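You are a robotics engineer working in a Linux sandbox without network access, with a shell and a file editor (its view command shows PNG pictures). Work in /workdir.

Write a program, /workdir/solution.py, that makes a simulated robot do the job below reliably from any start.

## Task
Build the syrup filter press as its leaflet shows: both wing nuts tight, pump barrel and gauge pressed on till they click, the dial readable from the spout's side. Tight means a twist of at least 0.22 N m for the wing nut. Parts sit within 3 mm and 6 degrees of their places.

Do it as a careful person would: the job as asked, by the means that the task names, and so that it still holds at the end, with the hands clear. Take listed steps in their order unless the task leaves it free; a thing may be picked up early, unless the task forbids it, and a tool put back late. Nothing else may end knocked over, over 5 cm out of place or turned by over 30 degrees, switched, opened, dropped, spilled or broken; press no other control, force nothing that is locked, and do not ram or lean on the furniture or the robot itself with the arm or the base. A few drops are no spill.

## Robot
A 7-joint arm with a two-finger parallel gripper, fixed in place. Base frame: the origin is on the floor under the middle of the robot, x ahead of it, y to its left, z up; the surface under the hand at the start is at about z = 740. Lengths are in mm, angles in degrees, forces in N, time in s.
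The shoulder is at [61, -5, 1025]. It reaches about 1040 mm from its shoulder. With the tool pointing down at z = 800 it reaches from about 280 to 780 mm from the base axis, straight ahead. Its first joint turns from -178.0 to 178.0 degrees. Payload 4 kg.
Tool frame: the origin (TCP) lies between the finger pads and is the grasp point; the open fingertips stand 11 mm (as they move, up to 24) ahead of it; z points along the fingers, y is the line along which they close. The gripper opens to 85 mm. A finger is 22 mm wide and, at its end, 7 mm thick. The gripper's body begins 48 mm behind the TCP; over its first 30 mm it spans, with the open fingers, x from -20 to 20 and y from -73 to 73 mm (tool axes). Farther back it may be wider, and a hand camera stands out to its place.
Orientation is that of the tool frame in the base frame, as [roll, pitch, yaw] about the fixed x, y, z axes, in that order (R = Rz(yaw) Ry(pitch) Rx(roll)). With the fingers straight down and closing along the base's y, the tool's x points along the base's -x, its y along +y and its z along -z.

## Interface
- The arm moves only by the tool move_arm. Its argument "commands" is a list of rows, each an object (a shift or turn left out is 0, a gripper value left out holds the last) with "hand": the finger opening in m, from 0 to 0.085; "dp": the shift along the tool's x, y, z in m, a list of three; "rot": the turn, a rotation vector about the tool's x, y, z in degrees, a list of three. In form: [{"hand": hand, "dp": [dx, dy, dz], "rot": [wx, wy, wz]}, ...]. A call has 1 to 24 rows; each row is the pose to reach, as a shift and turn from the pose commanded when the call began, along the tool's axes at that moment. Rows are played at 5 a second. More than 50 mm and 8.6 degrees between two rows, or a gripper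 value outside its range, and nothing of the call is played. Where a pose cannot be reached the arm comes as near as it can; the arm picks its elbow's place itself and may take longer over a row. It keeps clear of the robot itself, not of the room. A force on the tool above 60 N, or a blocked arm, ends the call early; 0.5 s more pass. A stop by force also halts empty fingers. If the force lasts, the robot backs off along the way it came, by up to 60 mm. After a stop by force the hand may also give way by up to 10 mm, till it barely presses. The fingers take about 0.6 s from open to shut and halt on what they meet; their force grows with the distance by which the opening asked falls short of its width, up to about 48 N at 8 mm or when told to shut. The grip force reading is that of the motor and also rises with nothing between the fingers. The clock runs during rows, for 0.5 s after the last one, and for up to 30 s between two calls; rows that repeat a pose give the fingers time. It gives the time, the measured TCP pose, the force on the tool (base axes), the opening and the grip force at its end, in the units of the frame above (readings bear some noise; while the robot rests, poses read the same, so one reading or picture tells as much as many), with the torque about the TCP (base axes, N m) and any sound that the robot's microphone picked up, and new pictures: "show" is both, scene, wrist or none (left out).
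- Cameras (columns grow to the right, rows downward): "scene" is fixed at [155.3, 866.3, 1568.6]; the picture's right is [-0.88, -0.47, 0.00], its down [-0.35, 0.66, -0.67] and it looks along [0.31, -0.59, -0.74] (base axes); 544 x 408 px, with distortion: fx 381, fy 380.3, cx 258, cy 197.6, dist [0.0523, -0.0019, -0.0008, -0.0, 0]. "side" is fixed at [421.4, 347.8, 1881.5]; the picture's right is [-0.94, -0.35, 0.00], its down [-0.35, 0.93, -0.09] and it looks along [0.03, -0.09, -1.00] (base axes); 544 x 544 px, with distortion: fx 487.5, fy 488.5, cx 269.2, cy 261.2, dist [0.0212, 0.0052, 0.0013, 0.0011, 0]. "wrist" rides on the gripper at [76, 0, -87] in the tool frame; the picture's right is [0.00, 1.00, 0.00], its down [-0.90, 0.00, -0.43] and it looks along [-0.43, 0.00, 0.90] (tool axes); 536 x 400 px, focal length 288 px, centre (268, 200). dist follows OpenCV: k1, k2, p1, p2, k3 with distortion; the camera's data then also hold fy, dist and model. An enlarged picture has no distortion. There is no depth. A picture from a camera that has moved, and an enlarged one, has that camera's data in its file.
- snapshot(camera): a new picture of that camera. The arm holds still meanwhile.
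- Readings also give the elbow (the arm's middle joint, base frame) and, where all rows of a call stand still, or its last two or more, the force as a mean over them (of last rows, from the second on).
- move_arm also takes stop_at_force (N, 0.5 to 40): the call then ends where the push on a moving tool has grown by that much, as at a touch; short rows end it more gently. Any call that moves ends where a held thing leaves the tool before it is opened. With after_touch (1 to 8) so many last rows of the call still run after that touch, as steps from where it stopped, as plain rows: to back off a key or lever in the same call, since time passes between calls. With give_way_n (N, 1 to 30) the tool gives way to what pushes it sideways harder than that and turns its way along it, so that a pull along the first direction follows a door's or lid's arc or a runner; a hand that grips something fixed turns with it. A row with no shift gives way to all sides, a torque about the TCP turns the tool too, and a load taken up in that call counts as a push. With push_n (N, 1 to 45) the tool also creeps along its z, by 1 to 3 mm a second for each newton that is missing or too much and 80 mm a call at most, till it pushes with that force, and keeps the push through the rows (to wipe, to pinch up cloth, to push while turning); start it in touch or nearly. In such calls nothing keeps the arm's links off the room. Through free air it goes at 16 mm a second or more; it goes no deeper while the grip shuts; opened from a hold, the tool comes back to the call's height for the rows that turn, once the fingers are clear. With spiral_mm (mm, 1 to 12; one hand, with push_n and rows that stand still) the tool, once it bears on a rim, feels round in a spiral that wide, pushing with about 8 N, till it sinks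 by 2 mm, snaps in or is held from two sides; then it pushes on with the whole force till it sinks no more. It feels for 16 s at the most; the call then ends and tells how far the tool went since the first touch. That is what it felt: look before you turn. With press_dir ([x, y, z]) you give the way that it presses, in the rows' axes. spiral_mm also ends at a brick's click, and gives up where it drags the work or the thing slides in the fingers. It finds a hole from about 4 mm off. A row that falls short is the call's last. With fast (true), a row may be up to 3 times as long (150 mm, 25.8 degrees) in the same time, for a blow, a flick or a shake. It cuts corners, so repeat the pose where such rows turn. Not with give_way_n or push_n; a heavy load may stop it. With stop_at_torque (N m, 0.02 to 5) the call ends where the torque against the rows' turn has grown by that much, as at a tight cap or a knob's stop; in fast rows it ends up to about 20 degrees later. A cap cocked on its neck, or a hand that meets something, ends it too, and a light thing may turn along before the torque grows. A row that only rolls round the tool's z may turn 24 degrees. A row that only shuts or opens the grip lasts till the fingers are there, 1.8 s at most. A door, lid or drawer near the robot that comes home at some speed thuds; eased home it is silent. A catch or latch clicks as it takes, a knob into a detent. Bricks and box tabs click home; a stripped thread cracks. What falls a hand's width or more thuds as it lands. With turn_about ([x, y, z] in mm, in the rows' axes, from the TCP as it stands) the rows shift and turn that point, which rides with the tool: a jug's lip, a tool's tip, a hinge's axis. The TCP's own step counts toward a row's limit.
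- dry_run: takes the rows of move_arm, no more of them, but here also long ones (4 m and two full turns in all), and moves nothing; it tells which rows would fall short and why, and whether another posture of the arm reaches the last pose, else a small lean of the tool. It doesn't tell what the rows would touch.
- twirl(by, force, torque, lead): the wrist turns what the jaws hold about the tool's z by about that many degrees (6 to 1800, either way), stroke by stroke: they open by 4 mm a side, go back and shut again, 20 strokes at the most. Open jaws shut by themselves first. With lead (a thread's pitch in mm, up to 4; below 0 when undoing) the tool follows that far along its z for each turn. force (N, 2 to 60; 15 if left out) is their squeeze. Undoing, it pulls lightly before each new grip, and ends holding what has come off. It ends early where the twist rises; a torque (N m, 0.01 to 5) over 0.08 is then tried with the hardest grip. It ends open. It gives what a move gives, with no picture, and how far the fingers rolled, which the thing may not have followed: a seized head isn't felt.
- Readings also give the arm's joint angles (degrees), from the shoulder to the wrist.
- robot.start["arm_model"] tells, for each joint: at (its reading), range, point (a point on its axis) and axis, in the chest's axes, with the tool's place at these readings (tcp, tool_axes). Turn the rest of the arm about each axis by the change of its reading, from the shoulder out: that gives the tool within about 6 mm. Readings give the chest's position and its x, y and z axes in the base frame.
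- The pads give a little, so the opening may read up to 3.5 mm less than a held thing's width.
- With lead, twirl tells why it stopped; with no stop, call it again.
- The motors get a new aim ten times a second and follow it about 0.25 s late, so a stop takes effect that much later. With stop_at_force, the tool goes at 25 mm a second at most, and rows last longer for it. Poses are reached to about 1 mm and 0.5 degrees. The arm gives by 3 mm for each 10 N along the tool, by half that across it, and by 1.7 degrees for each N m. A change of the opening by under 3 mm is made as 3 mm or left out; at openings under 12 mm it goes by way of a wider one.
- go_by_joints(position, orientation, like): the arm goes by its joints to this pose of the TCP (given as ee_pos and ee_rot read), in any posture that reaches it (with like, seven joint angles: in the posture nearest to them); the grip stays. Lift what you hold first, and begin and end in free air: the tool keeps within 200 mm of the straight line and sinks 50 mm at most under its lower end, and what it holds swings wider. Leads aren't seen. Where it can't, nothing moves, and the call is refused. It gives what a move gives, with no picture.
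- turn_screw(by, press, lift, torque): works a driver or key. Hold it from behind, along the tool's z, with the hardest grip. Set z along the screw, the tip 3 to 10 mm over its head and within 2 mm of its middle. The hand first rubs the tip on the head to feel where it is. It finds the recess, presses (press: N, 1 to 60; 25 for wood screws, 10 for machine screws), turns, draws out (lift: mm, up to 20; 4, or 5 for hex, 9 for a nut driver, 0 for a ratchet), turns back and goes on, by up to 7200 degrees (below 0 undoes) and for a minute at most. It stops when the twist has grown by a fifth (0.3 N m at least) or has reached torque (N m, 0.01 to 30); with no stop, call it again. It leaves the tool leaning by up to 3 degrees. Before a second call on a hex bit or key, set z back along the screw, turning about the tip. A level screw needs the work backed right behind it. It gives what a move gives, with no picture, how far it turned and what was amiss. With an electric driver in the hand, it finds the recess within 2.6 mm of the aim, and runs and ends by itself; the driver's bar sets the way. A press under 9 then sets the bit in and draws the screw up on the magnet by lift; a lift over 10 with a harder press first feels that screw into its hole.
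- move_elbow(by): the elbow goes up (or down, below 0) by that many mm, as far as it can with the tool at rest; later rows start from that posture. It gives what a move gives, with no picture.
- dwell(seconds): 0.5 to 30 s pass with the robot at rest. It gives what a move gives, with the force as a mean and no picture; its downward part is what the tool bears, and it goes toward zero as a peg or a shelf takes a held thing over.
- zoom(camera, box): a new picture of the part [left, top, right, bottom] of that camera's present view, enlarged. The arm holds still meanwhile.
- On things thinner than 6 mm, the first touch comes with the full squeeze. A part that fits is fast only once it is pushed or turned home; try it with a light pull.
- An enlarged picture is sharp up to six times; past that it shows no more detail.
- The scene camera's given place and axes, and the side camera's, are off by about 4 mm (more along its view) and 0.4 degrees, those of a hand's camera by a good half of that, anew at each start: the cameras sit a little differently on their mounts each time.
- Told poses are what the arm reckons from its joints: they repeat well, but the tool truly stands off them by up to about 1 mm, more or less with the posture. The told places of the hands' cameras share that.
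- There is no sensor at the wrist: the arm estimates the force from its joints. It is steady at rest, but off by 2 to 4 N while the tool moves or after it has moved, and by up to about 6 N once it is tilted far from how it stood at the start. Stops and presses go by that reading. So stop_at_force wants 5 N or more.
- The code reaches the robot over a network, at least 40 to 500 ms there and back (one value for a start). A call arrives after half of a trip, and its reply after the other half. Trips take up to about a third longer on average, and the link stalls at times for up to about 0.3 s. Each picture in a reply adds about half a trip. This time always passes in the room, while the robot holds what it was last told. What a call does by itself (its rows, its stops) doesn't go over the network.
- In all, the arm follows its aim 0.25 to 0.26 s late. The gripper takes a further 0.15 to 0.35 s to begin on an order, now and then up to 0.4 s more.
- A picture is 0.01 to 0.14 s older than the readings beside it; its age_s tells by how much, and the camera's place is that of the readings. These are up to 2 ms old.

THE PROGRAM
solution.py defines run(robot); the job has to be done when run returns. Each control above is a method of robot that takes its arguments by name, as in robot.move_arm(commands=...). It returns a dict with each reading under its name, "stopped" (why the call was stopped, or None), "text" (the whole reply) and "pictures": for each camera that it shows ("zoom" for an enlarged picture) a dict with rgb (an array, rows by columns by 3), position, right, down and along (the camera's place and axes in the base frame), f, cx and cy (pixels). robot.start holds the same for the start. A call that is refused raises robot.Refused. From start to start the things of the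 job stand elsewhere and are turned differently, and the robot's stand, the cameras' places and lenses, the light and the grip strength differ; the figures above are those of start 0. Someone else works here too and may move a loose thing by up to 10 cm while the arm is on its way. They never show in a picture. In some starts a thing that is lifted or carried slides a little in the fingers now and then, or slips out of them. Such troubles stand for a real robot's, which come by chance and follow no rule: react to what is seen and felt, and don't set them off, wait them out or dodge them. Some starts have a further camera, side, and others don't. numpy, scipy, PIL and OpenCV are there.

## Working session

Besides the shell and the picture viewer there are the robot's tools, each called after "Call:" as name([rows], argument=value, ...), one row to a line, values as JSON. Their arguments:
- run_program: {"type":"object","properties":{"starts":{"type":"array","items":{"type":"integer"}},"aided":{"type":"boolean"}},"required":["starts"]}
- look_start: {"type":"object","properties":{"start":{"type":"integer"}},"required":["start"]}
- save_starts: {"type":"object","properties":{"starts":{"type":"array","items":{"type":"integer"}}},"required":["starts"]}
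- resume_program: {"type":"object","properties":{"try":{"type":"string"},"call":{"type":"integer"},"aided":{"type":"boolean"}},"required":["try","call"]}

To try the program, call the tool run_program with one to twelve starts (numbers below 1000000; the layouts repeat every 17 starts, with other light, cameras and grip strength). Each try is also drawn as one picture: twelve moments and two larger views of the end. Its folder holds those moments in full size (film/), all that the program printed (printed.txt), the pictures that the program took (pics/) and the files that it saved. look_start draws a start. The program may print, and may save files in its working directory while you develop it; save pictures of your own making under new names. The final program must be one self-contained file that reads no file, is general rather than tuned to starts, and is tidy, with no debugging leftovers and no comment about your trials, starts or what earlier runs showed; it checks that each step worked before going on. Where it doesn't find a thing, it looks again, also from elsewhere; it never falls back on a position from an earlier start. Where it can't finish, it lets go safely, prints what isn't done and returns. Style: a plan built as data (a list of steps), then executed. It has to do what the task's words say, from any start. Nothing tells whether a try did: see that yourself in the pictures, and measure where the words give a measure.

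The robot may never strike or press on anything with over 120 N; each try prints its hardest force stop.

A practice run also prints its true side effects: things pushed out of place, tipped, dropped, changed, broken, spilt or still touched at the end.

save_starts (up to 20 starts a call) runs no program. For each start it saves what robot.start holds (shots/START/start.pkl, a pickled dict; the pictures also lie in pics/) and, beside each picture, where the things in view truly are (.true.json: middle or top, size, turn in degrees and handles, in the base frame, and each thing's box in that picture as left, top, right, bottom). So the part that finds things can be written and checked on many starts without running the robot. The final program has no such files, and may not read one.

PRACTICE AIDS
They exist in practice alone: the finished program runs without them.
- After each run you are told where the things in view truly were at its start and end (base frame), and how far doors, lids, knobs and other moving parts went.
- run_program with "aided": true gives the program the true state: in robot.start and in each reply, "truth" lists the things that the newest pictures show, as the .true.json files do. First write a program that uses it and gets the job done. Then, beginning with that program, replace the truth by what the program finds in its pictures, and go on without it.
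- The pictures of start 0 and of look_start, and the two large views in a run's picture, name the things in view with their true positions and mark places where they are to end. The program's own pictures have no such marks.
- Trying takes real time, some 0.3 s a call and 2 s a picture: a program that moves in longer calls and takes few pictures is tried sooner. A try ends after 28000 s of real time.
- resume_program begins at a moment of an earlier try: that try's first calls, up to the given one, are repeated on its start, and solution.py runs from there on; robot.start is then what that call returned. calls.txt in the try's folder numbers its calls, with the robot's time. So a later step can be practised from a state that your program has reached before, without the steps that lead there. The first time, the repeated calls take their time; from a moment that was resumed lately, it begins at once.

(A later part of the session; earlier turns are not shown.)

```bash
cd /workdir; cat src/g_plan.py
```

```text
# ---------------------------------------------------------------- what stands on the table

PLATES = ("pad", "frame", "waffle", "head")
TRAYS = {"pad tray": ("pad",), "plate tray": ("frame", "waffle", "head")}
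STOCK = ("stand", *["pad"] * 4, "leaflet", "head", "waffle", "frame", "frame", "plunger", "barrel", "gauge",
         "nut", "nut", *TRAYS)
MISSING, LOOSE, HELD, BUILT = "missing", "loose", "held", "built"


@dataclass(eq=False)
class Thing:
    kind: str
    frame: np.ndarray = None  # where it was last known to be
    state: str = MISSING
    failed: list = field(default_factory=list)  # pinches that did not get hold of it
    visited: list = field(default_factory=list)  # places from and toward which it has been pushed
    mirages: list = field(default_factory=list)  # places where a close look did not show it

    @property
    def shape(self):
        return SHAPES[self.kind]

    @property
    def middle(self):
        return carry(self.frame, self.shape.middle)

    @property
    def corners(self):
        return carry(self.frame, self.shape.corners)

    @property
    def tilt(self):
        return angle(self.frame[:3, 2], UP)

    @property
    def is_part(self):
        return self.kind in ATTITUDES

    def trust(self, frame):
        """Less than 1 for a pose near which the thing has been looked for in vain."""
        return 0.6 ** sum(length((carry(frame, self.shape.middle) - place)[:2]) < 30 for place in self.mirages)


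class Relief:
    """The height of whatever stands on each square millimetre of the table."""

    def __init__(self, things):
        self.fine = np.full(MAP_SIZE, TABLE, np.float32)
        for thing in things:
            for solid in thing.shape.solids:
                spots = cells(carry(thing.frame, solid.corners))
                patch = tuple(slice(low, high + 1) for low, high in zip(spots.min(0), spots.max(0)))
                places = np.dstack(np.mgrid[patch]) + MAP_CORNER
                self.fine[patch] = np.maximum(self.fine[patch], solid.tops(thing.frame, places))
        self.coarse = cv2.dilate(self.fine, np.ones((13, 13)))

    def height(self, points, coarse=False):
        spots = cells(points)
        return (self.coarse if coarse else self.fine)[spots[..., 0], spots[..., 1]]

    def gap(self, frames, points, coarse=False):
        """For each frame, the least height of its points above the relief."""
        frames = np.reshape(frames, (-1, 4, 4)).astype(np.float32)
        points = points.astype(np.float32) @ frames[:, :3, :3].transpose(0, 2, 1) + frames[:, None, :3, 3]
        return (points[..., 2] - self.height(points, coarse)).min(1)

    def crowding(self, tools, pinch):
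        """For each tool pose, a cost for how little room the hand has there; infinite if it has none."""
        room = self.gap(tools, hand(pinch.width + pinch.stroke).skin(12), coarse=True)
        cost = np.where(room > 4, np.maximum(0, 20 - room) / 10, np.inf)
        for margin, penalty in ((0.5, np.inf), (2.0, 3.0), (4.0, 1.0)):
            left = np.flatnonzero(np.isfinite(cost))
            if len(left):
                cost[left[self.gap(tools[left], fingers(pinch.width, pinch.stroke, margin).skin(3)) < 0.3]] += penalty
        return cost


class Scene:
    """What is known of the things on the table, kept up to date from pictures."""

    def __init__(self):
        self.things = [Thing(kind) for kind in STOCK]
        self.stand = self.things[0]

    def all(self, kinds=STOCK, states=(LOOSE, BUILT)):
        return [thing for thing in self.things if thing.kind in kinds and thing.state in states]

    def relief(self, *without):
        """A missing thing still counts where it was last seen."""
        return Relief([thing for thing in self.all(states=(LOOSE, BUILT, MISSING))
                       if thing.frame is not None and thing not in without])

    def screen(self, pictures, *subjects):
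        """Notes in the pictures which other things may hide the subjects."""
        others = [(thing.shape, thing.frame, 0.8) for thing in self.all()
                  if thing not in subjects and thing.kind not in TRAYS]
        for picture in pictures:
            picture.screens = picture.hand + others

    def riders(self, thing):
        return self.all(states=(BUILT,)) if thing is self.stand else []

    def note(self, thing, frame):
        if not thing.is_part:
            frame = levelled(shift(z=TABLE - frame[2, 3]) @ frame)
        for rider in self.riders(thing):
            rider.frame = frame @ inverse(thing.frame) @ rider.frame
        thing.frame, thing.state = frame, BUILT if thing.state == BUILT else LOOSE

    def whole(self, thing, pictures):
        """The shape of the thing with all that is built onto it; the pictures are made ready to look for that."""
        members = [thing, *self.riders(thing)]
        self.screen(pictures, *members)
        if len(members) == 1:
            return thing.shape
        return joined([(member.shape, levelled(inverse(thing.frame) @ member.frame)) for member in members])

    def search(self, thing, pictures, least, reach=np.inf):
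        """Looks for the thing within reach of its last place; returns whether it was found with that much merit."""
        search = Search(thing.kind, self.whole(thing, pictures), pictures, self.relief(thing))
        leaflet = Relief(self.all(("leaflet",)))

        def allowed(place):
            near = thing.frame is None or length((place - thing.middle)[:2]) < reach
            with_stand = self.stand.state == MISSING or length((place - self.stand.middle)[:2]) < 750
            return near and with_stand and 200 < length(place[:2]) < 1100 and leaflet.height(place, True) < TABLE + 20

        if thing.kind not in TRAYS:
            guesses = search.guesses(allowed)
        else:
            guesses = search.likeliest(tray_guesses(self.all(TRAYS[thing.kind], (LOOSE,))), 6 * (thing.frame is None))
        if thing.frame is not None:
            falls = np.arange(0, max(1, thing.corners[:, 2].min() - TABLE), 12)
            guesses += [shift(z=-fall) @ thing.frame for fall in falls]
        merit, frame = max(map(search.sharpened, guesses), key=lambda found: found[0] * thing.trust(found[1]),
                           default=(0.0, None))
        log("search", thing.kind, merit, *(() if frame is None else (frame[:3, 3], angle(frame[:3, 2], UP))))
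        if merit > least:
            self.note(thing, frame)
        return merit > least

    def neighbours(self, thing, gap):
        """The loose things that come within that gap of the thing, the nearest first."""
        others = [other for other in self.all(states=(LOOSE,)) if other is not thing]
        points = carry(thing.frame, thing.shape.skin(12))
        gaps = [KDTree(carry(other.frame, other.shape.skin(12))).query(points)[0].min() for other in others]
        return [others[number] for number in np.argsort(gaps) if gaps[number] < gap]

    def measure_around(self, thing, pictures):
        """Measures anew whatever stands close enough to the thing to be in the fingers' way."""
        for other in self.neighbours(thing, 45):
            self.screen(pictures, other)
            if other.kind in TRAYS:
                frame, edges = fit(other.shape, other.frame, pictures, [2, 2, 0.3, 0.1, 0.1, 0.7])
                pushed, more = fit(other.shape, other.frame, pictures, [12, 12, 0.3, 0.1, 0.1, 3], reach=30)
                frame, edges = (pushed, more) if more > 1.3 * edges else (frame, edges)
                log("  tray", edges, (frame - other.frame)[:3, 3])
                if edges > 0.25:
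                    self.note(other, frame)
            elif other.is_part and share_shown(other.shape, other.frame, pictures) > 0.6:
                self.search(other, pictures, 0.3, reach=30)

    def take_stock(self, pictures, demands, reach=np.inf):
        """Checks by their colours that the things in view are still there, then looks for the missing ones.

        From round to round, less merit is demanded of them.
        """
        for thing in self.all((*ATTITUDES, "stand"), (LOOSE,)):
            shape = self.whole(thing, pictures)
            if share_shown(shape, thing.frame, pictures) > 0.8 and agreement(shape, thing.frame, pictures)[0] < 0.6:
                log("  gone", thing.kind, agreement(shape, thing.frame, pictures)[0], thing.middle)
                thing.state = MISSING
        for least in demands:
            for thing in self.all(states=(MISSING,)):
                self.search(thing, pictures, least if thing.is_part else demands[-1], reach)

    def measure(self, thing, pictures, doubt, turns=(0,)):
        """Fits the thing near where it is thought to be, trying these turns about its axis."""
        self.screen(pictures, thing)
        frame, merit = refit(thing, [thing.frame @ spin(z=turn) for turn in turns], pictures, doubt,
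                             level_axes(thing.frame))
        log("measure", thing.kind, merit, (frame - thing.frame)[:3, 3], turn_of(frame @ inverse(thing.frame)))
        keep(pictures[-1], thing.shape, frame)
        if merit < 0.13:
            thing.state = MISSING
            raise Trouble(f"the {thing.kind} is not where it was")
        self.note(thing, frame)

    def ground(self, thing):
        """A map of what is surely table: the area between the other things."""
        corners = np.vstack([other.corners for other in self.all() if other is not thing])
        return cv2.fillConvexPoly(np.zeros(MAP_SIZE, np.uint8), cv2.convexHull(cells(corners)[:, ::-1].copy()), 1)

    def free_spots(self, thing):
        """A few level places with room around them."""
        heights, ground = self.relief(thing).fine, self.ground(thing)
        uneven = cv2.dilate(heights, np.ones((3, 3))) - heights > 1
        room = cv2.distanceTransform(ground * (heights < TABLE + 8) * ~uneven, cv2.DIST_L2, 5)
        places = np.dstack(np.mgrid[:MAP_SIZE[0], :MAP_SIZE[1]]) + MAP_CORNER
        merit = np.minimum(room, 90) - np.maximum(0, np.abs(length(places) - 570) - 60) / 3
        merit -= length(places - thing.middle[:2]) / 20
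        merit[room < min(thing.shape.radius + 12, 50)] = -np.inf
        spots = []
        while len(spots) < 4 and np.isfinite(merit.max()):
            spot = np.unravel_index(merit.argmax(), MAP_SIZE)
            spots.append(np.r_[places[spot], heights[spot]])
            merit[length(places - places[spot]) < 70] = -np.inf
        return spots

    def resting(self, thing, attitudes):
        """Poses in which the thing has one of these attitudes: at the free spots, or for a plate on a tray's rails."""
        frames, spots = [], self.free_spots(thing)
        for attitude in attitudes:
            x, y, _ = carry(attitude, thing.shape.middle)
            centred = shift(-x, -y, -carry(attitude, thing.shape.corners)[:, 2].min()) @ attitude
            frames += [pose(spot) @ spin(z=yaw) @ centred for spot in spots for yaw in range(0, 360, 30)]
        if thing.kind in PLATES and attitudes[0] is UPRIGHT:
            frames += [tray.frame @ shift(x, -38, 18) @ spin(z=turn)
                       for tray in self.all(TRAYS) for x in range(-120, 121, 40) for turn in (90, -90)]
        frames = np.reshape(frames, (-1, 4, 4))
        return frames[self.relief(thing).gap(frames, thing.shape.skin(4), coarse=True) > -1]


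def refit(thing, guesses, pictures, doubt, axes, reach=6.0):
    """The best fit of the thing near one of the guesses, and its merit."""
    frame, edges = max((fit(thing.shape, guess, pictures, doubt, axes, reach) for guess in guesses),
                       key=lambda result: result[1])
    if thing.kind == "gauge":
        frame = dial_up(frame, pictures[-1])
    return frame, edges * agreement(thing.shape, frame, pictures)[0] ** 2


# ---------------------------------------------------------------- choosing a grip

LIFT = 35.0


@dataclass
class Pinch:
    """A way to take a thing: a point between the fingers, their closing line, and how far the tips pass the point."""
    point: np.ndarray
    across: np.ndarray
    width: float
    depths: tuple
    cost: float = 0.0
    firm: bool = True  # whether it holds the thing well enough to turn it over or to build it in
    stroke: float = 12.0
    leans: tuple = (0, -10, 10, -20, 20, -30, 30, -35, 40, 45, 50, 55, 60, 65)

    def resembles(self, other, within):
        return (self.width == other.width and length(self.point - other.point) < within
                and abs(self.across @ other.across) > 0.93)


def pinches(thing):
    """The ways to take a thing as it stands or lies, in the base frame."""
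    frame, lying = thing.frame, 30 < thing.tilt < 150
    x, y, axis = frame[:3, :3].T
    level = unit(np.cross(axis, UP))
    lengthwise = np.cross(UP, level)

    def at(*point):
        return carry(frame, point)

    if thing.kind in PLATES:
        depths = (9.5, 7.0, 4.5, 3.0, 2.0, 1.0) if thing.kind == "pad" else (12.0, 9.0, 5.0, 2.0)
        ways = [Pinch(at(along, 0, THICKNESS[thing.kind] / 2), y, PLATE_WIDTH, depths, abs(along) / 12, leans=Pinch.leans[:9])
                for along in (0, -15, 15, -30, 30, -50, 50)]
        bars = [Pinch(at(along, side * 24.5, 6), y, 9, (5.0, 2.0), 6, leans=Pinch.leans[:7])
                for side in (-1, 1) for along in (0, -22, 22)]
        return ways + bars if thing.kind == "frame" else ways
    if thing.kind == "nut" and not lying:
        return [Pinch(at(0, 0, 17), x, 38, (11.0, 7.0, 4.0), stroke=10)]
    if thing.kind == "nut":
        droop = 19 * abs(x[2]) * UP  # the fingers have to reach the lower wing
        return [*(Pinch(at(0, 0, z) - droop, level, 38, (7.0, 5.0, 3.5, 2.5, 1.8, 1.2, 0.6), abs(z - 16) / 3, stroke=8,
                        leans=(0, -10, 10, -20, 20)) for z in (16, 13, 19)),
                Pinch(at(0, 0, 11.5), lengthwise, 23, (6.0, 3.0), 1, False, 8),
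                Pinch(at(0, 0, 5.5) + 6 * UP, lengthwise, 11, (2.0, 1.0, 0.0, -1.0), 4, False, 8),
                *(Pinch(at(side * 13, 0, 24), level, 11, (5.0,), 3, False, 6) for side in (-1, 1))]
    width, heights = {"gauge": (36, (21,)), "barrel": (33, (60, 45)), "plunger": (30, (90,))}[thing.kind]
    if not lying:
        return [Pinch(at(0, 0, z), np.cos(turn) * x + np.sin(turn) * y, width, (14.0, 9.0, 5.0), rank)
                for rank, z in enumerate(heights) for turn in np.radians(np.arange(0, 180, 15))]
    ways = [Pinch(at(0, 0, z), level, width, (12.0, 9.0, 5.0), rank) for rank, z in enumerate(heights)]
    ways += [Pinch(at(0, 0, z), level, width, (3.0, 1.5), 2, False, 8) for z in heights]
    ways += [Pinch(at(0, 0, z), unit(level + slope * UP), width, (9.0, 5.0), 2 + rank)
             for rank, z in enumerate(heights) for slope in (-0.2, 0.2)]
    if thing.kind == "plunger":
        return [*ways, Pinch(at(0, 0, 56), level, 24, (7.0, 4.0), 2), Pinch(at(0, 0, 40), level, 8, (6.0,), 1, False)]
    span = thing.shape.corners[:, 2].max()
    return [*ways, Pinch(thing.middle, lengthwise, span, (4.0, -4.0), 3, False, min(8, 85 - span))]


def slant_cost(slant):
    return np.abs(slant) / 15 + (slant / 40) ** 2


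def grips(pinch):
    """Tool poses for a pinch, and what each costs."""
    down = -unit(UP - pinch.across * pinch.across[2])
    tools, costs = [], []
    for y in (pinch.across, -pinch.across):
        square = pose(pinch.point, np.transpose([np.cross(y, down), y, down]))
        for lean in pinch.leans:
            for depth in pinch.depths:
                tools.append(square @ spin(y=lean) @ shift(z=depth - fingertip(pinch.width)))
                costs.append(pinch.cost + 4 * (1 - (depth + 2) / (pinch.depths[0] + 2)) + slant_cost(lean))
    return np.array(tools), np.array(costs)


def strain(chain, tools, joints=None):
    """Joint angles for each tool pose, and a cost for being near the arm's limits and far from the given joints."""
    solved, margin = chain.solve(tools)
    margin = np.minimum(margin, solved[:, 3] - 10)
    cost = np.where(margin > 1.5, np.maximum(0, 25 - margin) / 8 + 2 * np.maximum(0, 9 - margin), np.inf)
    return solved, cost if joints is None else cost + np.abs(solved - joints).max(1) / 150


def cheapest_end(chain, relief, pinch, ends, joints, costs, seating, least=np.inf):
    """The number of the best tool pose in which to let go, and its total cost; None if none costs under least.

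    joints and costs tell for each of these ends where the arm comes from and what getting there has cost.
    For seating a part, the hand has to be nearly upright.
    """
    rise, steepest = (9.0, 32.0) if seating else (0.5, 72.0)
    slants = np.degrees(np.arccos(np.clip(-ends[:, 2, 2], -1, 1)))
    totals, best = np.where(slants < steepest, costs + slant_cost(slants), np.inf), None
    joints = np.broadcast_to(joints, (len(ends), 7))
    for batch in np.split(np.argsort(totals), np.arange(100, len(ends), 100)):
        batch = batch[totals[batch] < least]
        if len(batch):
            totals[batch] += relief.crowding(shift(z=rise) @ ends[batch], pinch)
            batch = batch[totals[batch] < least]
        if len(batch):
            totals[batch] += strain(chain, ends[batch], joints[batch])[1]
            if totals[batch].min() < least:
                best, least = batch[totals[batch].argmin()], totals[batch].min()
    return best, least


def choose_grip(arm, relief, thing, goals, seating=False, firm=True):
    """The best pinch for taking the thing to one of the goals, with the tool's pose in the thing's frame; or None."""
    best, least = None, np.inf
    for pinch in pinches(thing):
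        has_failed = any(pinch.resembles(other, thing.shape.radius / 4) for other in thing.failed)
        if pinch.cost > least or firm and not pinch.firm or abs(pinch.across[2]) > 0.8 or has_failed:
            continue
        tools, costs = grips(pinch)
        costs += relief.crowding(tools, pinch)
        tools, costs = tools[costs < least], costs[costs < least]
        if len(tools) and len(goals):
            joints, extra = strain(arm.chain, tools, arm.joints)
            costs += extra + strain(arm.chain, shift(z=LIFT) @ tools)[1]
            holds = inverse(thing.frame) @ tools
            grip, goal = np.mgrid[:len(tools), :len(goals)].reshape(2, -1)
            end, least = cheapest_end(arm.chain, relief, pinch, goals[goal] @ holds[grip], joints[grip], costs[grip],
                                      seating, least)
            if end is not None:
                best = pinch, holds[grip[end]]
    return best


# ---------------------------------------------------------------- choosing a push

def settled(relief, thing, frame):
    """Roughly the pose in which the thing comes to rest from this one: it sinks, and a plate also tips toward level."""
    shape, axis = thing.shape, frame[:3, 2] * np.sign(frame[2, 2] + 0.02)
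    tip = unit(np.cross(axis, UP)) * angle(axis, UP) * (thing.kind in PLATES)
    pivot = pose(carry(frame, shape.middle))
    frames = [pivot @ spin(*share * tip) @ inverse(pivot) @ frame for share in np.linspace(0, 1, 7)]
    core = shape.middle + (shape.skin(4) - shape.middle) * (1 - 4 / np.ptp(shape.corners, axis=0))  # 2 mm inside
    gaps = relief.gap(frames, core)
    return shift(z=2 - gaps.max()) @ frames[gaps.argmax()]


def pushes(arm, scene, thing):
    """Straight pushes as (cost, way, distance): cheap ones lead to where it can be gripped, dear ones just elsewhere."""
    relief, found = scene.relief(thing), []
    beyond = cv2.distanceTransform(1 - scene.ground(thing), cv2.DIST_L2, 5)
    for turn in range(0, 360, 30):
        way = (level_axes(thing.frame) @ spin(z=turn))[:3, 0]
        frame, distance, grippable = settled(relief, thing, thing.frame), 0, []
        while distance < 120 and len(grippable) < 2:
            moved = Thing(thing.kind, settled(relief, thing, pose(5 * way) @ frame))
            rises = moved.middle[2] > carry(frame, thing.shape.middle)[2] + 2.5
            if rises or beyond[tuple(cells(moved.middle))] > beyond[tuple(cells(thing.middle))] + 10:
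                break
            frame, distance = moved.frame, distance + 5
            if distance % 15 == 0 and choose_grip(arm, relief, moved, frame[None], firm=False):
                grippable.append(distance)
        if distance >= 10:
            distance = grippable[-1] if grippable else min(distance, 60)
            cost = distance / 30 - len(grippable) if grippable else 8 - distance / 20
            repeats = sum(length((thing.middle + distance * way - place)[:2]) < 15 for place in thing.visited)
            found.append((cost + 1.5 * (turn % 90 > 0) + 6 * repeats, way, distance))
    return sorted(found, key=lambda push: push[0])


def push_path(chain, relief, thing, way, distance):
    """Two tool poses between which the shut fingers, as low as they can go, push the thing that far; or None."""
    own, tips, body = Relief([thing]), fingers(0, 0, 1.5).skin(3), hand(0).skin(12)
    alongs = np.arange(-thing.shape.radius - 40, distance, 3)
    aside = np.cross(UP, way)
    half = np.ptp(thing.corners @ aside) / 2
    options = [(share, yaw, lean) for share in (0, -0.3, 0.3, -0.6, 0.6) for yaw in range(0, 360, 45)
               for lean in (0, -15, 15, -30, 30)]
    for share, yaw, lean in sorted(options, key=lambda o: 5 * abs(o[0]) + (o[1] % 90 > 0) + abs(o[2]) / 15):
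        tool = downward(thing.middle + share * half * aside, heading(way) + yaw, lean) @ shift(z=-fingertip(0))
        line = np.array([pose(along * way) @ tool for along in alongs])
        # How far each pose has to be raised to pass over the other things, and over the thing itself.
        floor = np.maximum(1 - relief.gap(line, tips), 5 - relief.gap(line, body, coarse=True))
        over = -own.gap(line, tips)
        for first in np.flatnonzero(over[2:] - floor[2:] > 2.5):
            last = min(first + 2 + distance // 3, len(line) - 1)
            lift = max(floor[first:last + 1].max(), over[first + 2:first + 5].max() - 14)
            if over[first] < lift < over[first + 2] - 2.5:
                path = shift(z=lift) @ line[[first, last]]
                if own.gap(path[0], body)[0] > 0 and np.isfinite(strain(chain, path)[1]).all():
                    return path
    return None
```

```bash
cd /workdir; cat src/i_build.py; cat x_dev.py; cat sub.py lg.sh dg.sh
```

```text
# ---------------------------------------------------------------- building

@dataclass(eq=False)
class Step:
    """A part, what it goes on, its place in that thing's frame, and what is done to it once it is on."""
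    name: str
    part: str
    base: str
    place: tuple
    finish: tuple = ()


PLAN = [
    Step("first pad", "pad", "stand", (0, 0, 50)),
    Step("first frame", "frame", "stand", (0, 0, 55)),
    Step("second pad", "pad", "stand", (0, 0, 67)),
    Step("waffle plate", "waffle", "stand", (0, 0, 72)),
    Step("third pad", "pad", "stand", (0, 0, 84)),
    Step("second frame", "frame", "stand", (0, 0, 89)),
    Step("fourth pad", "pad", "stand", (0, 0, 101)),
    Step("head plate", "head", "stand", (0, 0, 106)),
    Step("first wing nut", "nut", "stand", (ROD_X, 0, 121), ("screw_down",)),
    Step("second wing nut", "nut", "stand", (-ROD_X, 0, 121), ("screw_down", "tighten_nuts")),
    Step("gauge", "gauge", "head", (GAUGE_X, 0, 15), ("press_home",)),
    Step("pump barrel", "barrel", "head", (PUMP_X, 0, 16), ("press_home",)),
    Step("plunger", "plunger", "barrel", (0, 0, 17.5)),
]

# How each kind of part may be turned in its place, and how far above that place it may rest before it is finished.
YAWS = {"pad": (0, 180), "frame": (0, 180), "waffle": (0, 180), "head": (0,), "gauge": (0,)}
REST = {"nut": 7.0, "gauge": 2.5, "barrel": 4.0}
# The height of the guide that a base offers: the rods, the nipples, the barrel's mouth.
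GUIDE_TOP = {"stand": ROD_TOP, "head": 27.3, "barrel": 80.0}
PRESS_OPENING = {"gauge": 14.0, "barrel": 23.0}
MOST_PUSH = 45  # N; beyond that, the arm's own give has to provide the force
KEY_TWIST = 0.42  # N m; well above the 0.22 that make a wing nut tight, as the reading is coarse
TRIES = 12
STAND_DOUBT = [3, 3, 1, 0.2, 0.2, 2]


class Builder(Handler):
    """Carries out the steps of the plan."""

    def __init__(self, robot):
        super().__init__(robot)
        self.parts, self.finished, self.clicks_before = {}, set(), 0

    def prepare(self):
        arm = self.arm
        arm.grip(85)
        self.go(shift(z=max(0, TABLE + 400 - arm.tool[2, 3])) @ arm.tool)
        if not arm.calibrate():
            self.go(arm.tool @ spin(z=30))
            arm.calibrate()
        log("mount", arm.mount[:3, 3], turn_of(arm.mount))
        self.survey(SURVEYS[0])

    def perform(self, step):
        """Does the step, from whatever state an earlier try at it has left."""
        if self.scene.stand.state == MISSING:
            self.locate(self.scene.stand)
        if step not in self.parts:
            spare = [thing for thing in self.scene.things if thing.kind == step.part and thing not in self.parts.values()]
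            self.parts[step] = max(spare, key=self.urgency)
        for begun, thing in self.parts.items():
            if thing.state != BUILT:
                self.put(begun)
            if begun not in self.finished:
                for action in begun.finish:
                    getattr(self, action)(begun)
                self.finished.add(begun)

    def urgency(self, thing):
        """Of like parts, one that leans on something goes first; a missing one goes last."""
        if thing.state == MISSING:
            return -np.inf
        return (thing.tilt if thing.kind in PLATES else -thing.tilt) - length(thing.middle - self.scene.stand.middle) / 200

    def base_of(self, step):
        return next(thing for thing in self.scene.things if thing.kind == step.base)

    def seats(self, step):
        """The poses in which the step's part may end."""
        place = carry(self.base_of(step).frame, step.place)
        yaw = heading(self.scene.stand.frame[:3, 0])
        return np.array([pose(place) @ spin(z=yaw + turn) for turn in YAWS.get(step.part, range(0, 360, 15))])

    def nearest_seat(self, step, frame):
        return min(self.seats(step), key=lambda seat: apart(seat, frame)[1])

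    def sits(self, step, rest=0.0):
        """Whether the step's part was last seen in its place, or at most by rest above it."""
        thing = self.parts[step]
        seat = self.nearest_seat(step, thing.frame)
        x, y, z = (thing.frame - seat)[:3, 3]
        turn = apart(seat, thing.frame)[1] if step.part in YAWS else thing.tilt
        log("sits", step.name, np.array([x, y, z]), turn, thing.tilt)
        return np.hypot(x, y) < 4 and -5 < z < rest + 4 and turn < (4.5 if step.part in YAWS else 8)

    # putting a part on

    def put(self, step):
        """Brings the part to its place, by way of the table if it has to be stood up first."""
        thing = self.parts[step]
        for _ in range(10):
            if not self.held:
                picture = self.locate(thing)
                if thing.kind == "gauge":
                    thing.frame = dial_up(thing.frame, picture)
                if self.sits(step, REST.get(step.part, 0)):
                    thing.frame = self.nearest_seat(step, thing.frame) if step.part in PLATES else levelled(thing.frame)
                    thing.state = BUILT
                    return
                if not (self.take(thing, picture, self.seats(step)) or self.clear_beside(thing)):
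                    self.push_clear(thing)
                    continue
            ready = self.held is thing and self.pinch.firm
            seat = self.choose_goal(self.seats(step), seating=True) if ready else None
            if seat is None:
                self.set_down()
            else:
                self.put_on(step, seat)
        raise Trouble(f"the {step.name} does not stay in its place")

    def either_side(self, tool, offsets):
        """The tool pose shifted each way by the first of the offsets that is within reach; the nearer side first."""
        sides = []
        for way in (-1, 1):
            options = np.array([tool @ shift(y=way * offset) for offset in offsets])
            sides += list(options[np.isfinite(strain(self.arm.chain, options)[1])][:1])
        return sorted(sides or [tool], key=lambda side: apart(side, self.arm.tool)[0])

    def put_on(self, step, seat):
        """Lines the held part up with its guide, slides it down and lets go."""
        scene, base, entry = self.scene, self.base_of(step), GUIDE_TOP[step.base] - step.place[2]
        hover = shift(z=entry + 24) @ seat @ inverse(self.in_hand)
        pictures, close_ups = [], []
        for side in self.either_side(hover, (135, 110, 85) if step.part in PLATES else (70, 40)):
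            self.travel(side)
            pictures.append(self.snap(scene.stand))
            close_ups += [self.snap(base)] if base is not scene.stand else []
        scene.measure(scene.stand, pictures, STAND_DOUBT)
        if close_ups:
            scene.measure(base, close_ups, [1, 1, 1, 0.3, 0.3, 1])
        seat, self.clicks_before = self.nearest_seat(step, seat), self.arm.clicks
        self.travel(shift(z=entry + 20) @ seat @ inverse(self.in_hand))
        if not self.measure_held():
            self.set_down()
            return
        for height in (12, 6, 3):
            self.bring(shift(z=entry + height) @ seat, stride=5, stop_at_force=10)
        log("over", (self.held.frame - seat)[:3, 3] - [0, 0, entry], turn_of(self.held.frame @ inverse(seat)), self.arm.force)
        self.finished.discard(step)
        self.slide_down(seat, 10 if step.part in PLATES else REST.get(step.part, 0) + 2)
        self.let_go()
        self.go(above(self.arm.tool, 12), above(self.arm.tool, 70), stride=12)

    def slide_down(self, seat, slack):
        """Lowers the held part till it is within slack of the seat; where it catches, the hand feels its way."""
        arm, seat = self.arm, seat.copy()
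        for _ in range(4):
            stopped = self.bring(shift(z=-3) @ seat, stride=4, stop_at_force=12)
            log("slide", why(stopped), (self.held.frame - seat)[:3, 3], arm.force)
            if (self.held.frame - seat)[2, 3] < slack:
                return
            reply = arm.push(12, spiral_mm=3, press_dir=list(-arm.tool[2, :3]))
            log("spiral", str(reply["stopped"])[18:50], (arm.tool @ self.in_hand - seat)[:3, 3], arm.force)
            seat[:2, 3] = (arm.tool @ self.in_hand)[:2, 3]
        raise Trouble(f"the {self.held.kind} does not slide down")

    # finishing

    def look_again(self, step):
        """Draws the hand up and measures the stand and the step's part."""
        scene, thing = self.scene, self.parts[step]
        self.go(above(self.arm.tool, 15), stride=8)
        self.go(shift(z=thing.corners[:, 2].max() + 75 - self.arm.tool[2, 3]) @ self.arm.tool)
        scene.measure(scene.stand, [self.snap(scene.stand)], STAND_DOUBT)
        turns = range(0, 180, 15) if step.part == "nut" else (0,)
        scene.measure(thing, [self.snap(thing, 12)], [0.7, 0.7, 3, 1, 1, 8], turns)

    def straddle(self, step, turn, opening, tips):
        """Lowers the open fingers round the nut, their line at turn to its wings, till the tips are that high on it."""
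        arm, nut = self.arm, self.parts[step]
        place = [*self.seats(step)[0, :2, 3], nut.frame[2, 3] + tips + fingertip(opening)]
        tools = np.array([downward(place, heading(nut.frame[:3, 1]) + turn + half) for half in (0, 180)])
        joints, cost = strain(arm.chain, tools)
        tool = tools[np.argmin(cost + np.abs(joints[:, 6] - 80) / 50)]  # the last joint needs room to turn
        arm.opening = opening
        self.travel(above(tool, 45))
        self.go(above(tool, 25))
        stopped = arm.move(tool, stride=3, stop_at_force=8)
        log("straddle", why(stopped), (arm.tool - tool)[:3, 3], arm.joints[6])
        if apart(arm.tool, tool)[0] > 2.5:
            raise Trouble("the fingers did not get round the wing nut")

    def screw_down(self, step):
        """Spins the nut down its rod till it bears on the head plate."""
        for _ in range(8):
            self.straddle(step, 0, 48, 10)
            stopped = self.arm.call("twirl", by=1800, force=25, torque=0.3, lead=1.25)["stopped"]
            log("twirl", stopped, self.arm.reading.get("fingers rolled"), self.arm.joints[6], self.arm.width)
            self.arm.grip(max(self.arm.width, 48))
            self.look_again(step)
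            if self.sits(step) and stopped:
                return
        raise Trouble(f"the {step.name} does not screw down")

    def tighten_nuts(self, _):
        for step in self.parts:
            if step.part == "nut" and not any(self.tighten(step) for _ in range(6)):
                raise Trouble(f"the {step.name} does not get tight")

    def tighten(self, step):
        """Turns the nut by one stroke with the fingers as a key against its wings; returns whether it is tight."""
        arm = self.arm
        self.straddle(step, 90, 21, 6)
        start, twists = arm.tool, [0.0]
        for turn in range(28, 120, 3):
            arm.move(start @ spin(z=turn))
            twists.append(arm.reading["wrist_torque"][2])
            if min(twists[-2:]) > KEY_TWIST:
                break
        log("key", turn, np.array(twists) * 10)
        arm.grip(32)
        self.look_again(step)
        return min(twists[-2:]) > KEY_TWIST and self.sits(step)

    def press_home(self, step):
        """Presses on the part's top with the fingertips, harder and harder, till it clicks."""
        arm, thing = self.arm, self.parts[step]
        arm.opening = PRESS_OPENING[step.part]
        top = [*self.seats(step)[0, :2, 3], thing.corners[:, 2].max() + fingertip(arm.opening)]
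        yaw = heading(self.scene.stand.frame[:3, 0])
        tool = shift(z=-15) @ self.easiest([shift(z=15) @ downward(top, yaw + half) for half in (0, 180)], 0.0, (0,))[0]
        self.travel(shift(z=25) @ tool)
        self.go(shift(z=8) @ tool)
        stopped = arm.move(shift(z=-5) @ tool, stride=2, stop_at_force=6)
        log("touch", why(stopped), (arm.tool - tool)[:3, 3], arm.force)
        for force in range(10, 60, 5):
            if arm.clicks > self.clicks_before or apart(arm.tool, tool)[0] > 8:
                break
            if force <= MOST_PUSH:
                arm.push(force)
            else:
                arm.rows([shift(z=1.5)] * 4)
            log("push", force, (arm.tool - tool)[:3, 3], arm.force, arm.width)
        for _ in range(2):  # the first move does little more than take the push off
            arm.move(shift(z=20) @ tool, stride=8)
        log("up", (arm.tool - tool)[:3, 3], arm.force, arm.width)
        arm.grip(60)
        self.look_again(step)
        if not (arm.clicks > self.clicks_before and self.sits(step)):
            raise Trouble(f"the {step.name} did not click home")

    def leave(self):
        """Puts down whatever is still held and takes the hand well away from everything."""
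        self.recover()
        if self.held:
            self.set_down()
        self.travel(self.raised(self.arm.tool, TABLE + 320)[0])


def attempt(builder, action, *arguments):
    """Tries the action till it works; returns what went wrong last if it never does."""
    problem = None
    for _ in range(TRIES):
        try:
            if problem:
                builder.recover()
            action(*arguments)
            return None
        except Exception as trouble:  # whatever went wrong, the arm must not be left in the middle of a move
            problem = trouble
            log("TROUBLE", trouble if isinstance(trouble, Trouble) else __import__("traceback").format_exc())
    return problem


def run(robot):
    builder = Builder(robot)
    dev_start(builder)
    problem, left = attempt(builder, builder.prepare), list(PLAN)
    while left and not problem:
        log("=====", left[0].name)
        problem = attempt(builder, builder.perform, left[0])
        if not problem:
            left.pop(0)
            checkpoint(builder, len(PLAN) - len(left))
    attempt(builder, builder.leave)
    if problem:
        print(f"Stopped, as {problem}. Not done: {', '.join(step.name for step in left)}.")
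    else:
        print("The filter press is built.")
import pickle as _pk, time as _tm
_B=[None]
def log(*a):
    def f(x):
        if isinstance(x,np.ndarray): return '['+' '.join('%.1f'%v for v in x.ravel())+']'
        if isinstance(x,(float,np.floating)): return '%.2f'%x
        return str(x)
    open('log.txt','a').write('%5.0f '%(_B[0].arm.reading['clock'] if _B[0] else 0)+' '.join(map(f,a))+'\n')
_N=[0]
def _name(s): return next((k for k,v in SHAPES.items() if v is s),'')
def _pack(picture):
    return dict(png=cv2.imencode('.jpg',picture.rgb,[1,96,cv2.IMWRITE_JPEG_SAMPLING_FACTOR,cv2.IMWRITE_JPEG_SAMPLING_FACTOR_444])[1],f=picture.f,centre=picture.centre,camera=picture.camera,tool=picture.hand[0][1] if picture.hand else np.eye(4),width=_B[0].arm.width,hue=_B[0].arm.hue,
       screens=[(_name(s),F,m) for s,F,m in picture.screens if _name(s)])
def keep(picture,shape,frame):
    _N[0]+=1
    _pk.dump(dict(_pack(picture),kind=_name(shape),frame=frame,clock=_B[0].arm.reading['clock']),open('k%03d.pkl'%_N[0],'wb'))
    with open('log.txt','rb+') as f: f.seek(-1,2); f.write(b' k%d\n'%_N[0])
def keep_all(pictures,scene):
    _N[0]+=1
    _pk.dump(dict(pics=[_pack(p) for p in pictures],things=[(t.kind,t.frame,t.state) for t in scene.things]),open('s%03d.pkl'%_N[0],'wb')); log('stock s%d'%_N[0],[t.kind for t in scene.things if t.state==MISSING])
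_CALLS=[0]
_call=Arm.call
def _counted(self,control,**a):
    r=_call(self,control,**a); _CALLS[0]+=1
    if r.get('heard'): log('   HEARD',r.get('heard'))
    s=r.get('stopped')
    if s and why(s)!='TOUCH' and control!='twirl' and 'spiral_mm' not in a: log('   STOP',control,s[:150])
    return r
Arm.call=_counted
def why(s): return 'TOUCH' if s and 'as much as was asked' in s else s
def dev_start(b): _B[0]=b
def checkpoint(h,name):
    a=h.arm; th=h.scene.things
    st=dict(things=[(t.kind,t.frame,t.state) for t in th],mount=a.mount,hue=a.hue,opening=a.opening,reading={k:v for k,v in a.reading.items() if k not in('pictures','truth','text','arm_model')},
        view=dict(shape=a.view.rgb.shape,f=a.view.f,cx=a.view.centre[0]+.5,cy=a.view.centre[1]+.5),chain=a.chain.__dict__,held=th.index(h.held) if h.held else None,in_hand=h.in_hand,pinch=h.pinch.__dict__ if h.pinch else None,calls=_CALLS[0],
        parts={PLAN.index(s):th.index(t) for s,t in h.parts.items()})
    _pk.dump(st,open('cp_%s.pkl'%name,'wb')); log('CHECKPOINT',name,'call',_CALLS[0],'cpu %.0f'%_tm.process_time())
def restore(robot,blob):
    import zlib,base64
    st=_pk.loads(zlib.decompress(base64.b64decode(blob)))
    _init=Arm.__init__; Arm.__init__=lambda s,r:None; h=Builder(robot); Arm.__init__=_init; a=h.arm; _B[0]=h
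    a.robot=robot; a.reading=dict(st['reading']); a.reading.update(robot.start); a.chain=Chain.__new__(Chain); a.chain.__dict__=st['chain']; a.opening=st['opening']; a.mount=st['mount']; a.hue=st['hue']; a.aim=a.tool; a.clicks=0
    a.view=Picture(dict(st['view'],rgb=np.zeros(st['view']['shape'],'u1')),np.eye(4))
    th=h.scene.things
    for t,(k,F,s) in zip(th,st['things']): t.frame,t.state=F,s
    h.held=None if st['held'] is None else th[st['held']]; h.in_hand=st['in_hand']; h.pinch=Pinch(**st['pinch']) if st['pinch'] else None; _CALLS[0]=st['calls']
    h.parts={PLAN[i]:th[j] for i,j in st['parts'].items()}; h.finished={s for s in list(h.parts)[:-1]}
    return h

_rec=Handler.recover; _T=[0]
def _recover(self):
    _rec(self); _T[0]+=1; checkpoint(self,'t%d'%_T[0])
Handler.recover=_recover
def go_on(builder,first,last=99):
    for step in PLAN[first:last]:
        log("=====",step.name); problem=attempt(builder,builder.perform,step)
        if problem: print('stopped at',step.name,problem); return
        checkpoint(builder,PLAN.index(step)+1)
    attempt(builder,builder.leave)
import glob
def sub(a,b,n=1):
    fs=[f for f in sorted(glob.glob('/workdir/src/*.py')) if a in open(f).read()]
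    assert len(fs)==1 or (n==0 and fs),(fs,a)
    for f in fs:
        s=open(f).read(); assert n==0 or s.count(a)==1,('many',a); open(f,'w').write(s.replace(a,b))
def cut(a,z,b):
    """replace from a up to (not including) z"""
    fs=[f for f in sorted(glob.glob('/workdir/src/*.py')) if a in open(f).read()]; assert len(fs)==1,(fs,a)
    s=open(fs[0]).read(); assert s.count(a)==1,('many',a); i=s.index(a); j=s.index(z,i+1) if z else len(s); open(fs[0],'w').write(s[:i]+b+s[j:])
#!/bin/bash
# lg.sh RUN : short digest of each start's log
for d in runs/$1_*; do echo "## $d $(tail -1 $d/log.txt | cut -c1-6)s $(head -c 150 $d/printed.txt | tr '\n' ' ')"; awk '/=====/{s=$3" "$4} /TROUBLE|spiral|DROP|push [a-z]+ .*from|stock/{if($0!~/test drop/) print substr($0,1,110) " @" s}' $d/log.txt | head -${2:-12}; done
#!/bin/bash
# dg.sh RUN_startK from to [n]: condensed log
awk -v a=$2 -v b=$3 '$1>=a && $1<=b' runs/$1/log.txt | grep -v "  tray\|push down\|CHECKPOINT\|measure\|test drop\| over \|HEARD thud" | awk '!/search/ || /k[0-9]+$/' | sed 's/ True slant/ T/;s/ False slant/ F/;s/first wing nut/nut/;s/second wing nut/nut/' | awk '/ grip /&&!/at grip/{g=$0;next} {if(g)print g; g=""; print}' | awk '!/ sits /' | cut -c1-105 | head -${4:-60}
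```

```bash
cd /workdir; cat t_gk.py; echo ------; cat t_find.py; echo ------; cat kv.py; echo -----; cat t_cp.py; echo; ls runs | tail -14; df -h /workdir | tail -1
```

```text
# full search on many kept pairs: t_gk.py kind run:a+b ...
from dev import *
load('a_base','b_shapes','c_kin','d_pic','e_find','g_plan')
for a in sys.argv[1:]:
    r,n=a.split(':'); run=sorted(glob.glob('runs/*'+r))[-1]
    K=[kept('%s/k%03d.pkl'%(run,int(i))) for i in (n,int(n)+1)]; d=K[-1][1]; P=[k[0] for k in K]; k=d['kind']; mid=carry(d['frame'],SHAPES[k].middle)
    S=Search(k,SHAPES[k],P,Relief([])); R=sorted([S.sharpened(F) for F in S.guesses(lambda p:length((p-mid)[:2])<60)],key=lambda r:-r[0])
    print(a.split('start')[1],*['%.2f z%.0f t%.0f'%(m,F[2,3],angle(F[:3,2],UP)) for m,F in R[:1]],end=' | ',flush=True)
print()
------
from dev import *
load('a_base','b_shapes','c_kin','d_pic','e_find','g_plan')
D=datasets(); cal=pickle.load(open('cal.pkl','rb'))
NM=dict(NAMES); NM.update({'press plate tray':'plate tray','filter pad tray':'pad tray'})
MER={}
def log(*a):
    if a[0]=='search' and len(a)>3: MER[tuple(a[3][:2].round(2))]=a[2]
def keep(*a): pass
def mk(p,st):
    q=told(p,cal.get(st,np.eye(4))); q.hand=[(fingers(85),p['tool'],1.0),(hand(85,True),p['tool'],2.0)]; q.screens=list(q.hand); return q
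def survey(st):
    d=data(D[st]); pics=[mk(p,st) for p in d['pics'] if p['tag']=='survey']
    hue=table_hue(pics)
    for p in pics: p.balance(hue)
    return d,pics,hue
if __name__=='__main__':
  for st in map(int,sys.argv[1:]):
    d,pics,hue=survey(st); out='%d %s'%(st,hue); T0=time.time()
    sc=Scene(); sc.take_stock(pics,(.45,.3,.1))
    for t in sc.things:
        k=t.kind
        if t.state==MISSING: out+='\n  %s NONE'%k; continue
        F=t.frame; m=MER[tuple(F[:2,3].round(2))]
        tr=[u for u in d['truth'] if NM[u['name']]==k]
        if not tr: continue
        u=min(tr,key=lambda u:length(u['centre']-t.middle))
        e=t.middle-u['centre']; ye=wrap(heading(F[:3,0])-u['yaw']); ye=ye if k in('stand','head','pad tray','plate tray','leaflet','barrel') and u['tilt']+(k!='barrel')*90>60 else 0 if k in('gauge','plunger','barrel') else wrap(2*ye)/2
        bad=length(e[:2])>6 or abs(e[2])>6 or abs(ye)>6 or abs(t.tilt-u['tilt'])>6 or m<.25
        if bad or len(sys.argv)==2: out+='\n  %-10s m%.2f d%s yaw %.0f tilt %.0f/%d'%(k,m,(t.middle-u['centre']).round(1),wrap(heading(F[:3,0])-u['yaw']),t.tilt,u['tilt'])
    if len(sys.argv)==2: draw_all(pics[0::2]+pics[1::2],sc.all())
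    print(out,'total %.0f'%(time.time()-T0))
------
from dev import *
load('a_base','b_shapes','c_kin','d_pic','e_find','g_plan')
# kv.py run n n n ... [p] [cN] [sN] ; a survey: kv.py run S12
a=sys.argv[1:]; run=sorted(glob.glob('runs/*'+a[0]))[-1]
cols=[int(x[1:]) for x in a if x[0]=='c' and x[1:].isdigit()]; s=[int(x[1:]) for x in a[1:] if x[0]=='s' and x[1:].isdigit()]
if a[1][0]=='S':
    d=pickle.load(open('%s/s%03d.pkl'%(run,int(a[1][1:])),'rb')); pics=[unpack(p) for p in d['pics']]
    draw_all(pics[0::2]+pics[1::2],[Thing(*t) for t in d['things'] if t[2] in('loose','built')])
else: show(['%s/k%03d.pkl'%(run,int(x)) for x in a[1:] if x.isdigit()],cols=cols[0] if cols else 3,size=(s[0],s[0]*400//536) if s else None,pads='p' in a,raw='r' in a)
-----
exec(open('t_top.py').read().split("if __name__=='__main__':\n    ims")[0])
def from_cp(f):
    st=pickle.load(open(f,'rb')); b=Builder.__new__(Builder); b.scene=Scene(); b.held=b.pinch=b.in_hand=None
    for t,(k,F,s) in zip(b.scene.things,st['things']): t.frame,t.state=F,s
    b.parts={PLAN[i]:b.scene.things[j] for i,j in st['parts'].items()}
    b.arm=FakeArm(); b.arm.chain=Chain.__new__(Chain); b.arm.chain.__dict__=st['chain']; b.arm.joints=np.array(st['reading']['joint angles'])
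    return b
def kframe(run,n): return pickle.load(open('%s/k%03d.pkl'%(run,n),'rb'))['frame']

021_start49
021_start50
022_start51
022_start52
022_start53
022_start54
022_start55
022_start56
022_start57
022_start58
022_start59
022_start60
022_start61
022_start62
/dev/vda        252G  6.5G   75G   8% /
```

```bash
cd /workdir; grep -n "TROUBLE" runs/022_start56/log.txt | head -8; echo; awk 'NR>=1' runs/022_start56/log.txt | grep -n "=====" ; cat dev.py
```

```text
208:  638 TROUBLE the pad was not found
303: 1062 TROUBLE the stand was not found
398: 1486 TROUBLE the stand was not found
493: 1909 TROUBLE the stand was not found
588: 2310 TROUBLE the stand was not found
697: 2703 TROUBLE the stand was not found
792: 3114 TROUBLE the stand was not found
887: 3506 TROUBLE the stand was not found

20:   29 ===== first pad
39:  109 ===== first frame
59:  161 ===== second pad
81:  214 ===== waffle plate
104:  276 ===== third pad
import glob,pickle,sys,time
import numpy as np, cv2
np.set_printoptions(precision=2,suppress=True,linewidth=170)
def load(*names):
    g=sys.modules['__main__'].__dict__
    for n in names: exec(compile(open(f'/workdir/src/{n}.py').read(),n,'exec'),g)
def datasets():
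    out={}
    for f in sorted(glob.glob('/workdir/runs/00[67]_*/data.pkl')):
        out[int(f.split('start')[1].split('/')[0])]=f
    return dict(sorted(out.items()))
def data(f):
    d=pickle.load(open(f,'rb'))
    for p in d['pics']: p['rgb']=cv2.imdecode(p['png'],1)
    return d
def sheet(ims,out='/workdir/v/m.png',cols=4,size=None):
    if size: ims=[cv2.resize(i,size,interpolation=cv2.INTER_AREA) for i in ims]
    h=max(i.shape[0] for i in ims); w=max(i.shape[1] for i in ims)
    ims=[cv2.copyMakeBorder(i if i.ndim==3 else cv2.merge([i]*3),0,h-i.shape[0],0,w-i.shape[1],0) for i in ims]
    while len(ims)%cols: ims.append(ims[0]*0)
    cv2.imwrite(out,np.vstack([np.hstack(ims[i:i+cols]) for i in range(0,len(ims),cols)])[...,::-1])
def rect(p,O,X,Y,w,h,s):
    u,v=np.meshgrid((np.arange(int(w*s))/s-w/2),(h/2-np.arange(int(h*s))/s))
    P=np.array(O)+u[...,None]*np.array(X)+v[...,None]*np.array(Y)
    q=(P-p['position'])@np.array([p['right'],p['down'],p['along']]).T
    im=cv2.remap(p['rgb'],(p['cx']-.5+p['f']*q[...,0]/q[...,2]).astype('f4'),(p['cy']-.5+p['f']*q[...,1]/q[...,2]).astype('f4'),cv2.INTER_CUBIC)
    for x in np.arange(-(w//10)*5,w/2,5):
        for y in np.arange(-(h//10)*5,h/2,5):
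            cv2.circle(im,(int((x+w/2)*s),int((h/2-y)*s)),2 if x%10==0 and y%10==0 else 1,(0,0,255) if x and y else (255,0,0),-1)
    return im
NAMES={'filter press stand':'stand','filter pad':'pad','open frame':'frame','waffle plate':'waffle','head plate':'head','wing nut':'nut','pressure gauge':'gauge','pump barrel':'barrel','pump plunger':'plunger','filter press leaflet':'leaflet','press plate tray':'tray','filter pad tray':'tray'}
def G(): return sys.modules['__main__']
def truepose(t):
    g=G(); k=NAMES[t['name']]
    R=g.spin(z=t['yaw'])@g.spin(x=90 if t['tilt']>60 else 0)
    return g.pose(t['centre'])@R@g.pose(-g.SHAPES[k].middle)
def overlay(pic,items,crop=None,scale=1):
    g=G(); im=cv2.resize(pic.rgb,None,fx=scale,fy=scale,interpolation=cv2.INTER_CUBIC); allp=[]
    for shape,frame,col in items:
        pts,_,_=shape.outline(g.carry(g.inverse(frame),pic.camera[:3,3])); pts=g.carry(frame,pts); pts=pts[pic.shows(pts)]
        px=(pic.project(pts)[0]+.5)*scale-.5; allp.append(px)
        for u,v in px: cv2.circle(im,(int(round(u*8)),int(round(v*8))),5,col,-1,cv2.LINE_AA,3)
    if crop:
        px=np.vstack(allp)
        if len(px):
            a=np.maximum(px.min(0)-crop,0).astype(int); b=(px.max(0)+crop).astype(int); im=im[a[1]:b[1],a[0]:b[0]]
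    return im
def unpack(d):
    g=G(); w=round(d['width'])
    p=g.Picture(dict(rgb=cv2.imdecode(d['png'],1),f=d['f'],cx=d['centre'][0]+.5,cy=d['centre'][1]+.5),d['camera'],[(g.fingers(w),d['tool'],1.0),(g.hand(w,True),d['tool'],2.0)])
    p.screens=p.hand+[(g.SHAPES[k],F,m) for k,F,m in d['screens']]; p.balance(d["hue"][-2:])
    return p
def kept(f):
    d=pickle.load(open(f,'rb')); return unpack(d),d
def show(files,cols=3,size=None,pads=False,raw=False):
    g=G(); ims=[]
    for f in files:
        p,d=kept(f); im=overlay(p,[(g.SHAPES[d['kind']],d['frame'],(255,0,0))] if d['kind'] and not raw else [])
        if pads: p.screens=[]; p.rgb=im; im=overlay(p,[(g.finger_pads(d['width']),d['tool'],(0,255,0))])
        cv2.putText(im,f[-8:-4],(4,16),0,.55,(0,0,255),2); ims.append(im)
    sheet(ims,cols=cols,size=size)
def told(p,C=np.eye(4)):
    g=G(); return g.Picture(p,g.pose(p['position'],g.Rotation.from_matrix(np.transpose([p['right'],p['down'],p['along']])).as_matrix())@C)
def draw_all(pics,things,cols=5,size=(400,298),out='/workdir/v/m.png'):
    g=G(); ims=[]
    for p in pics:
        sc=p.screens; p.screens=[]; im=overlay(p,[(t.shape,t.frame,(255,0,255) if 'tray' in t.kind else (0,0,255) if t.kind=='leaflet' else (255,0,0)) for t in things]); p.screens=sc
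        for t in things:
            px,z=p.project(t.middle)
            if z>0 and np.abs(px).max()<1000: cv2.putText(im,t.kind,(int(px[0])-20,int(px[1])),0,.6,(0,255,255),2)
        ims.append(im)
    sheet(ims,cols=cols,size=size,out=out)
```

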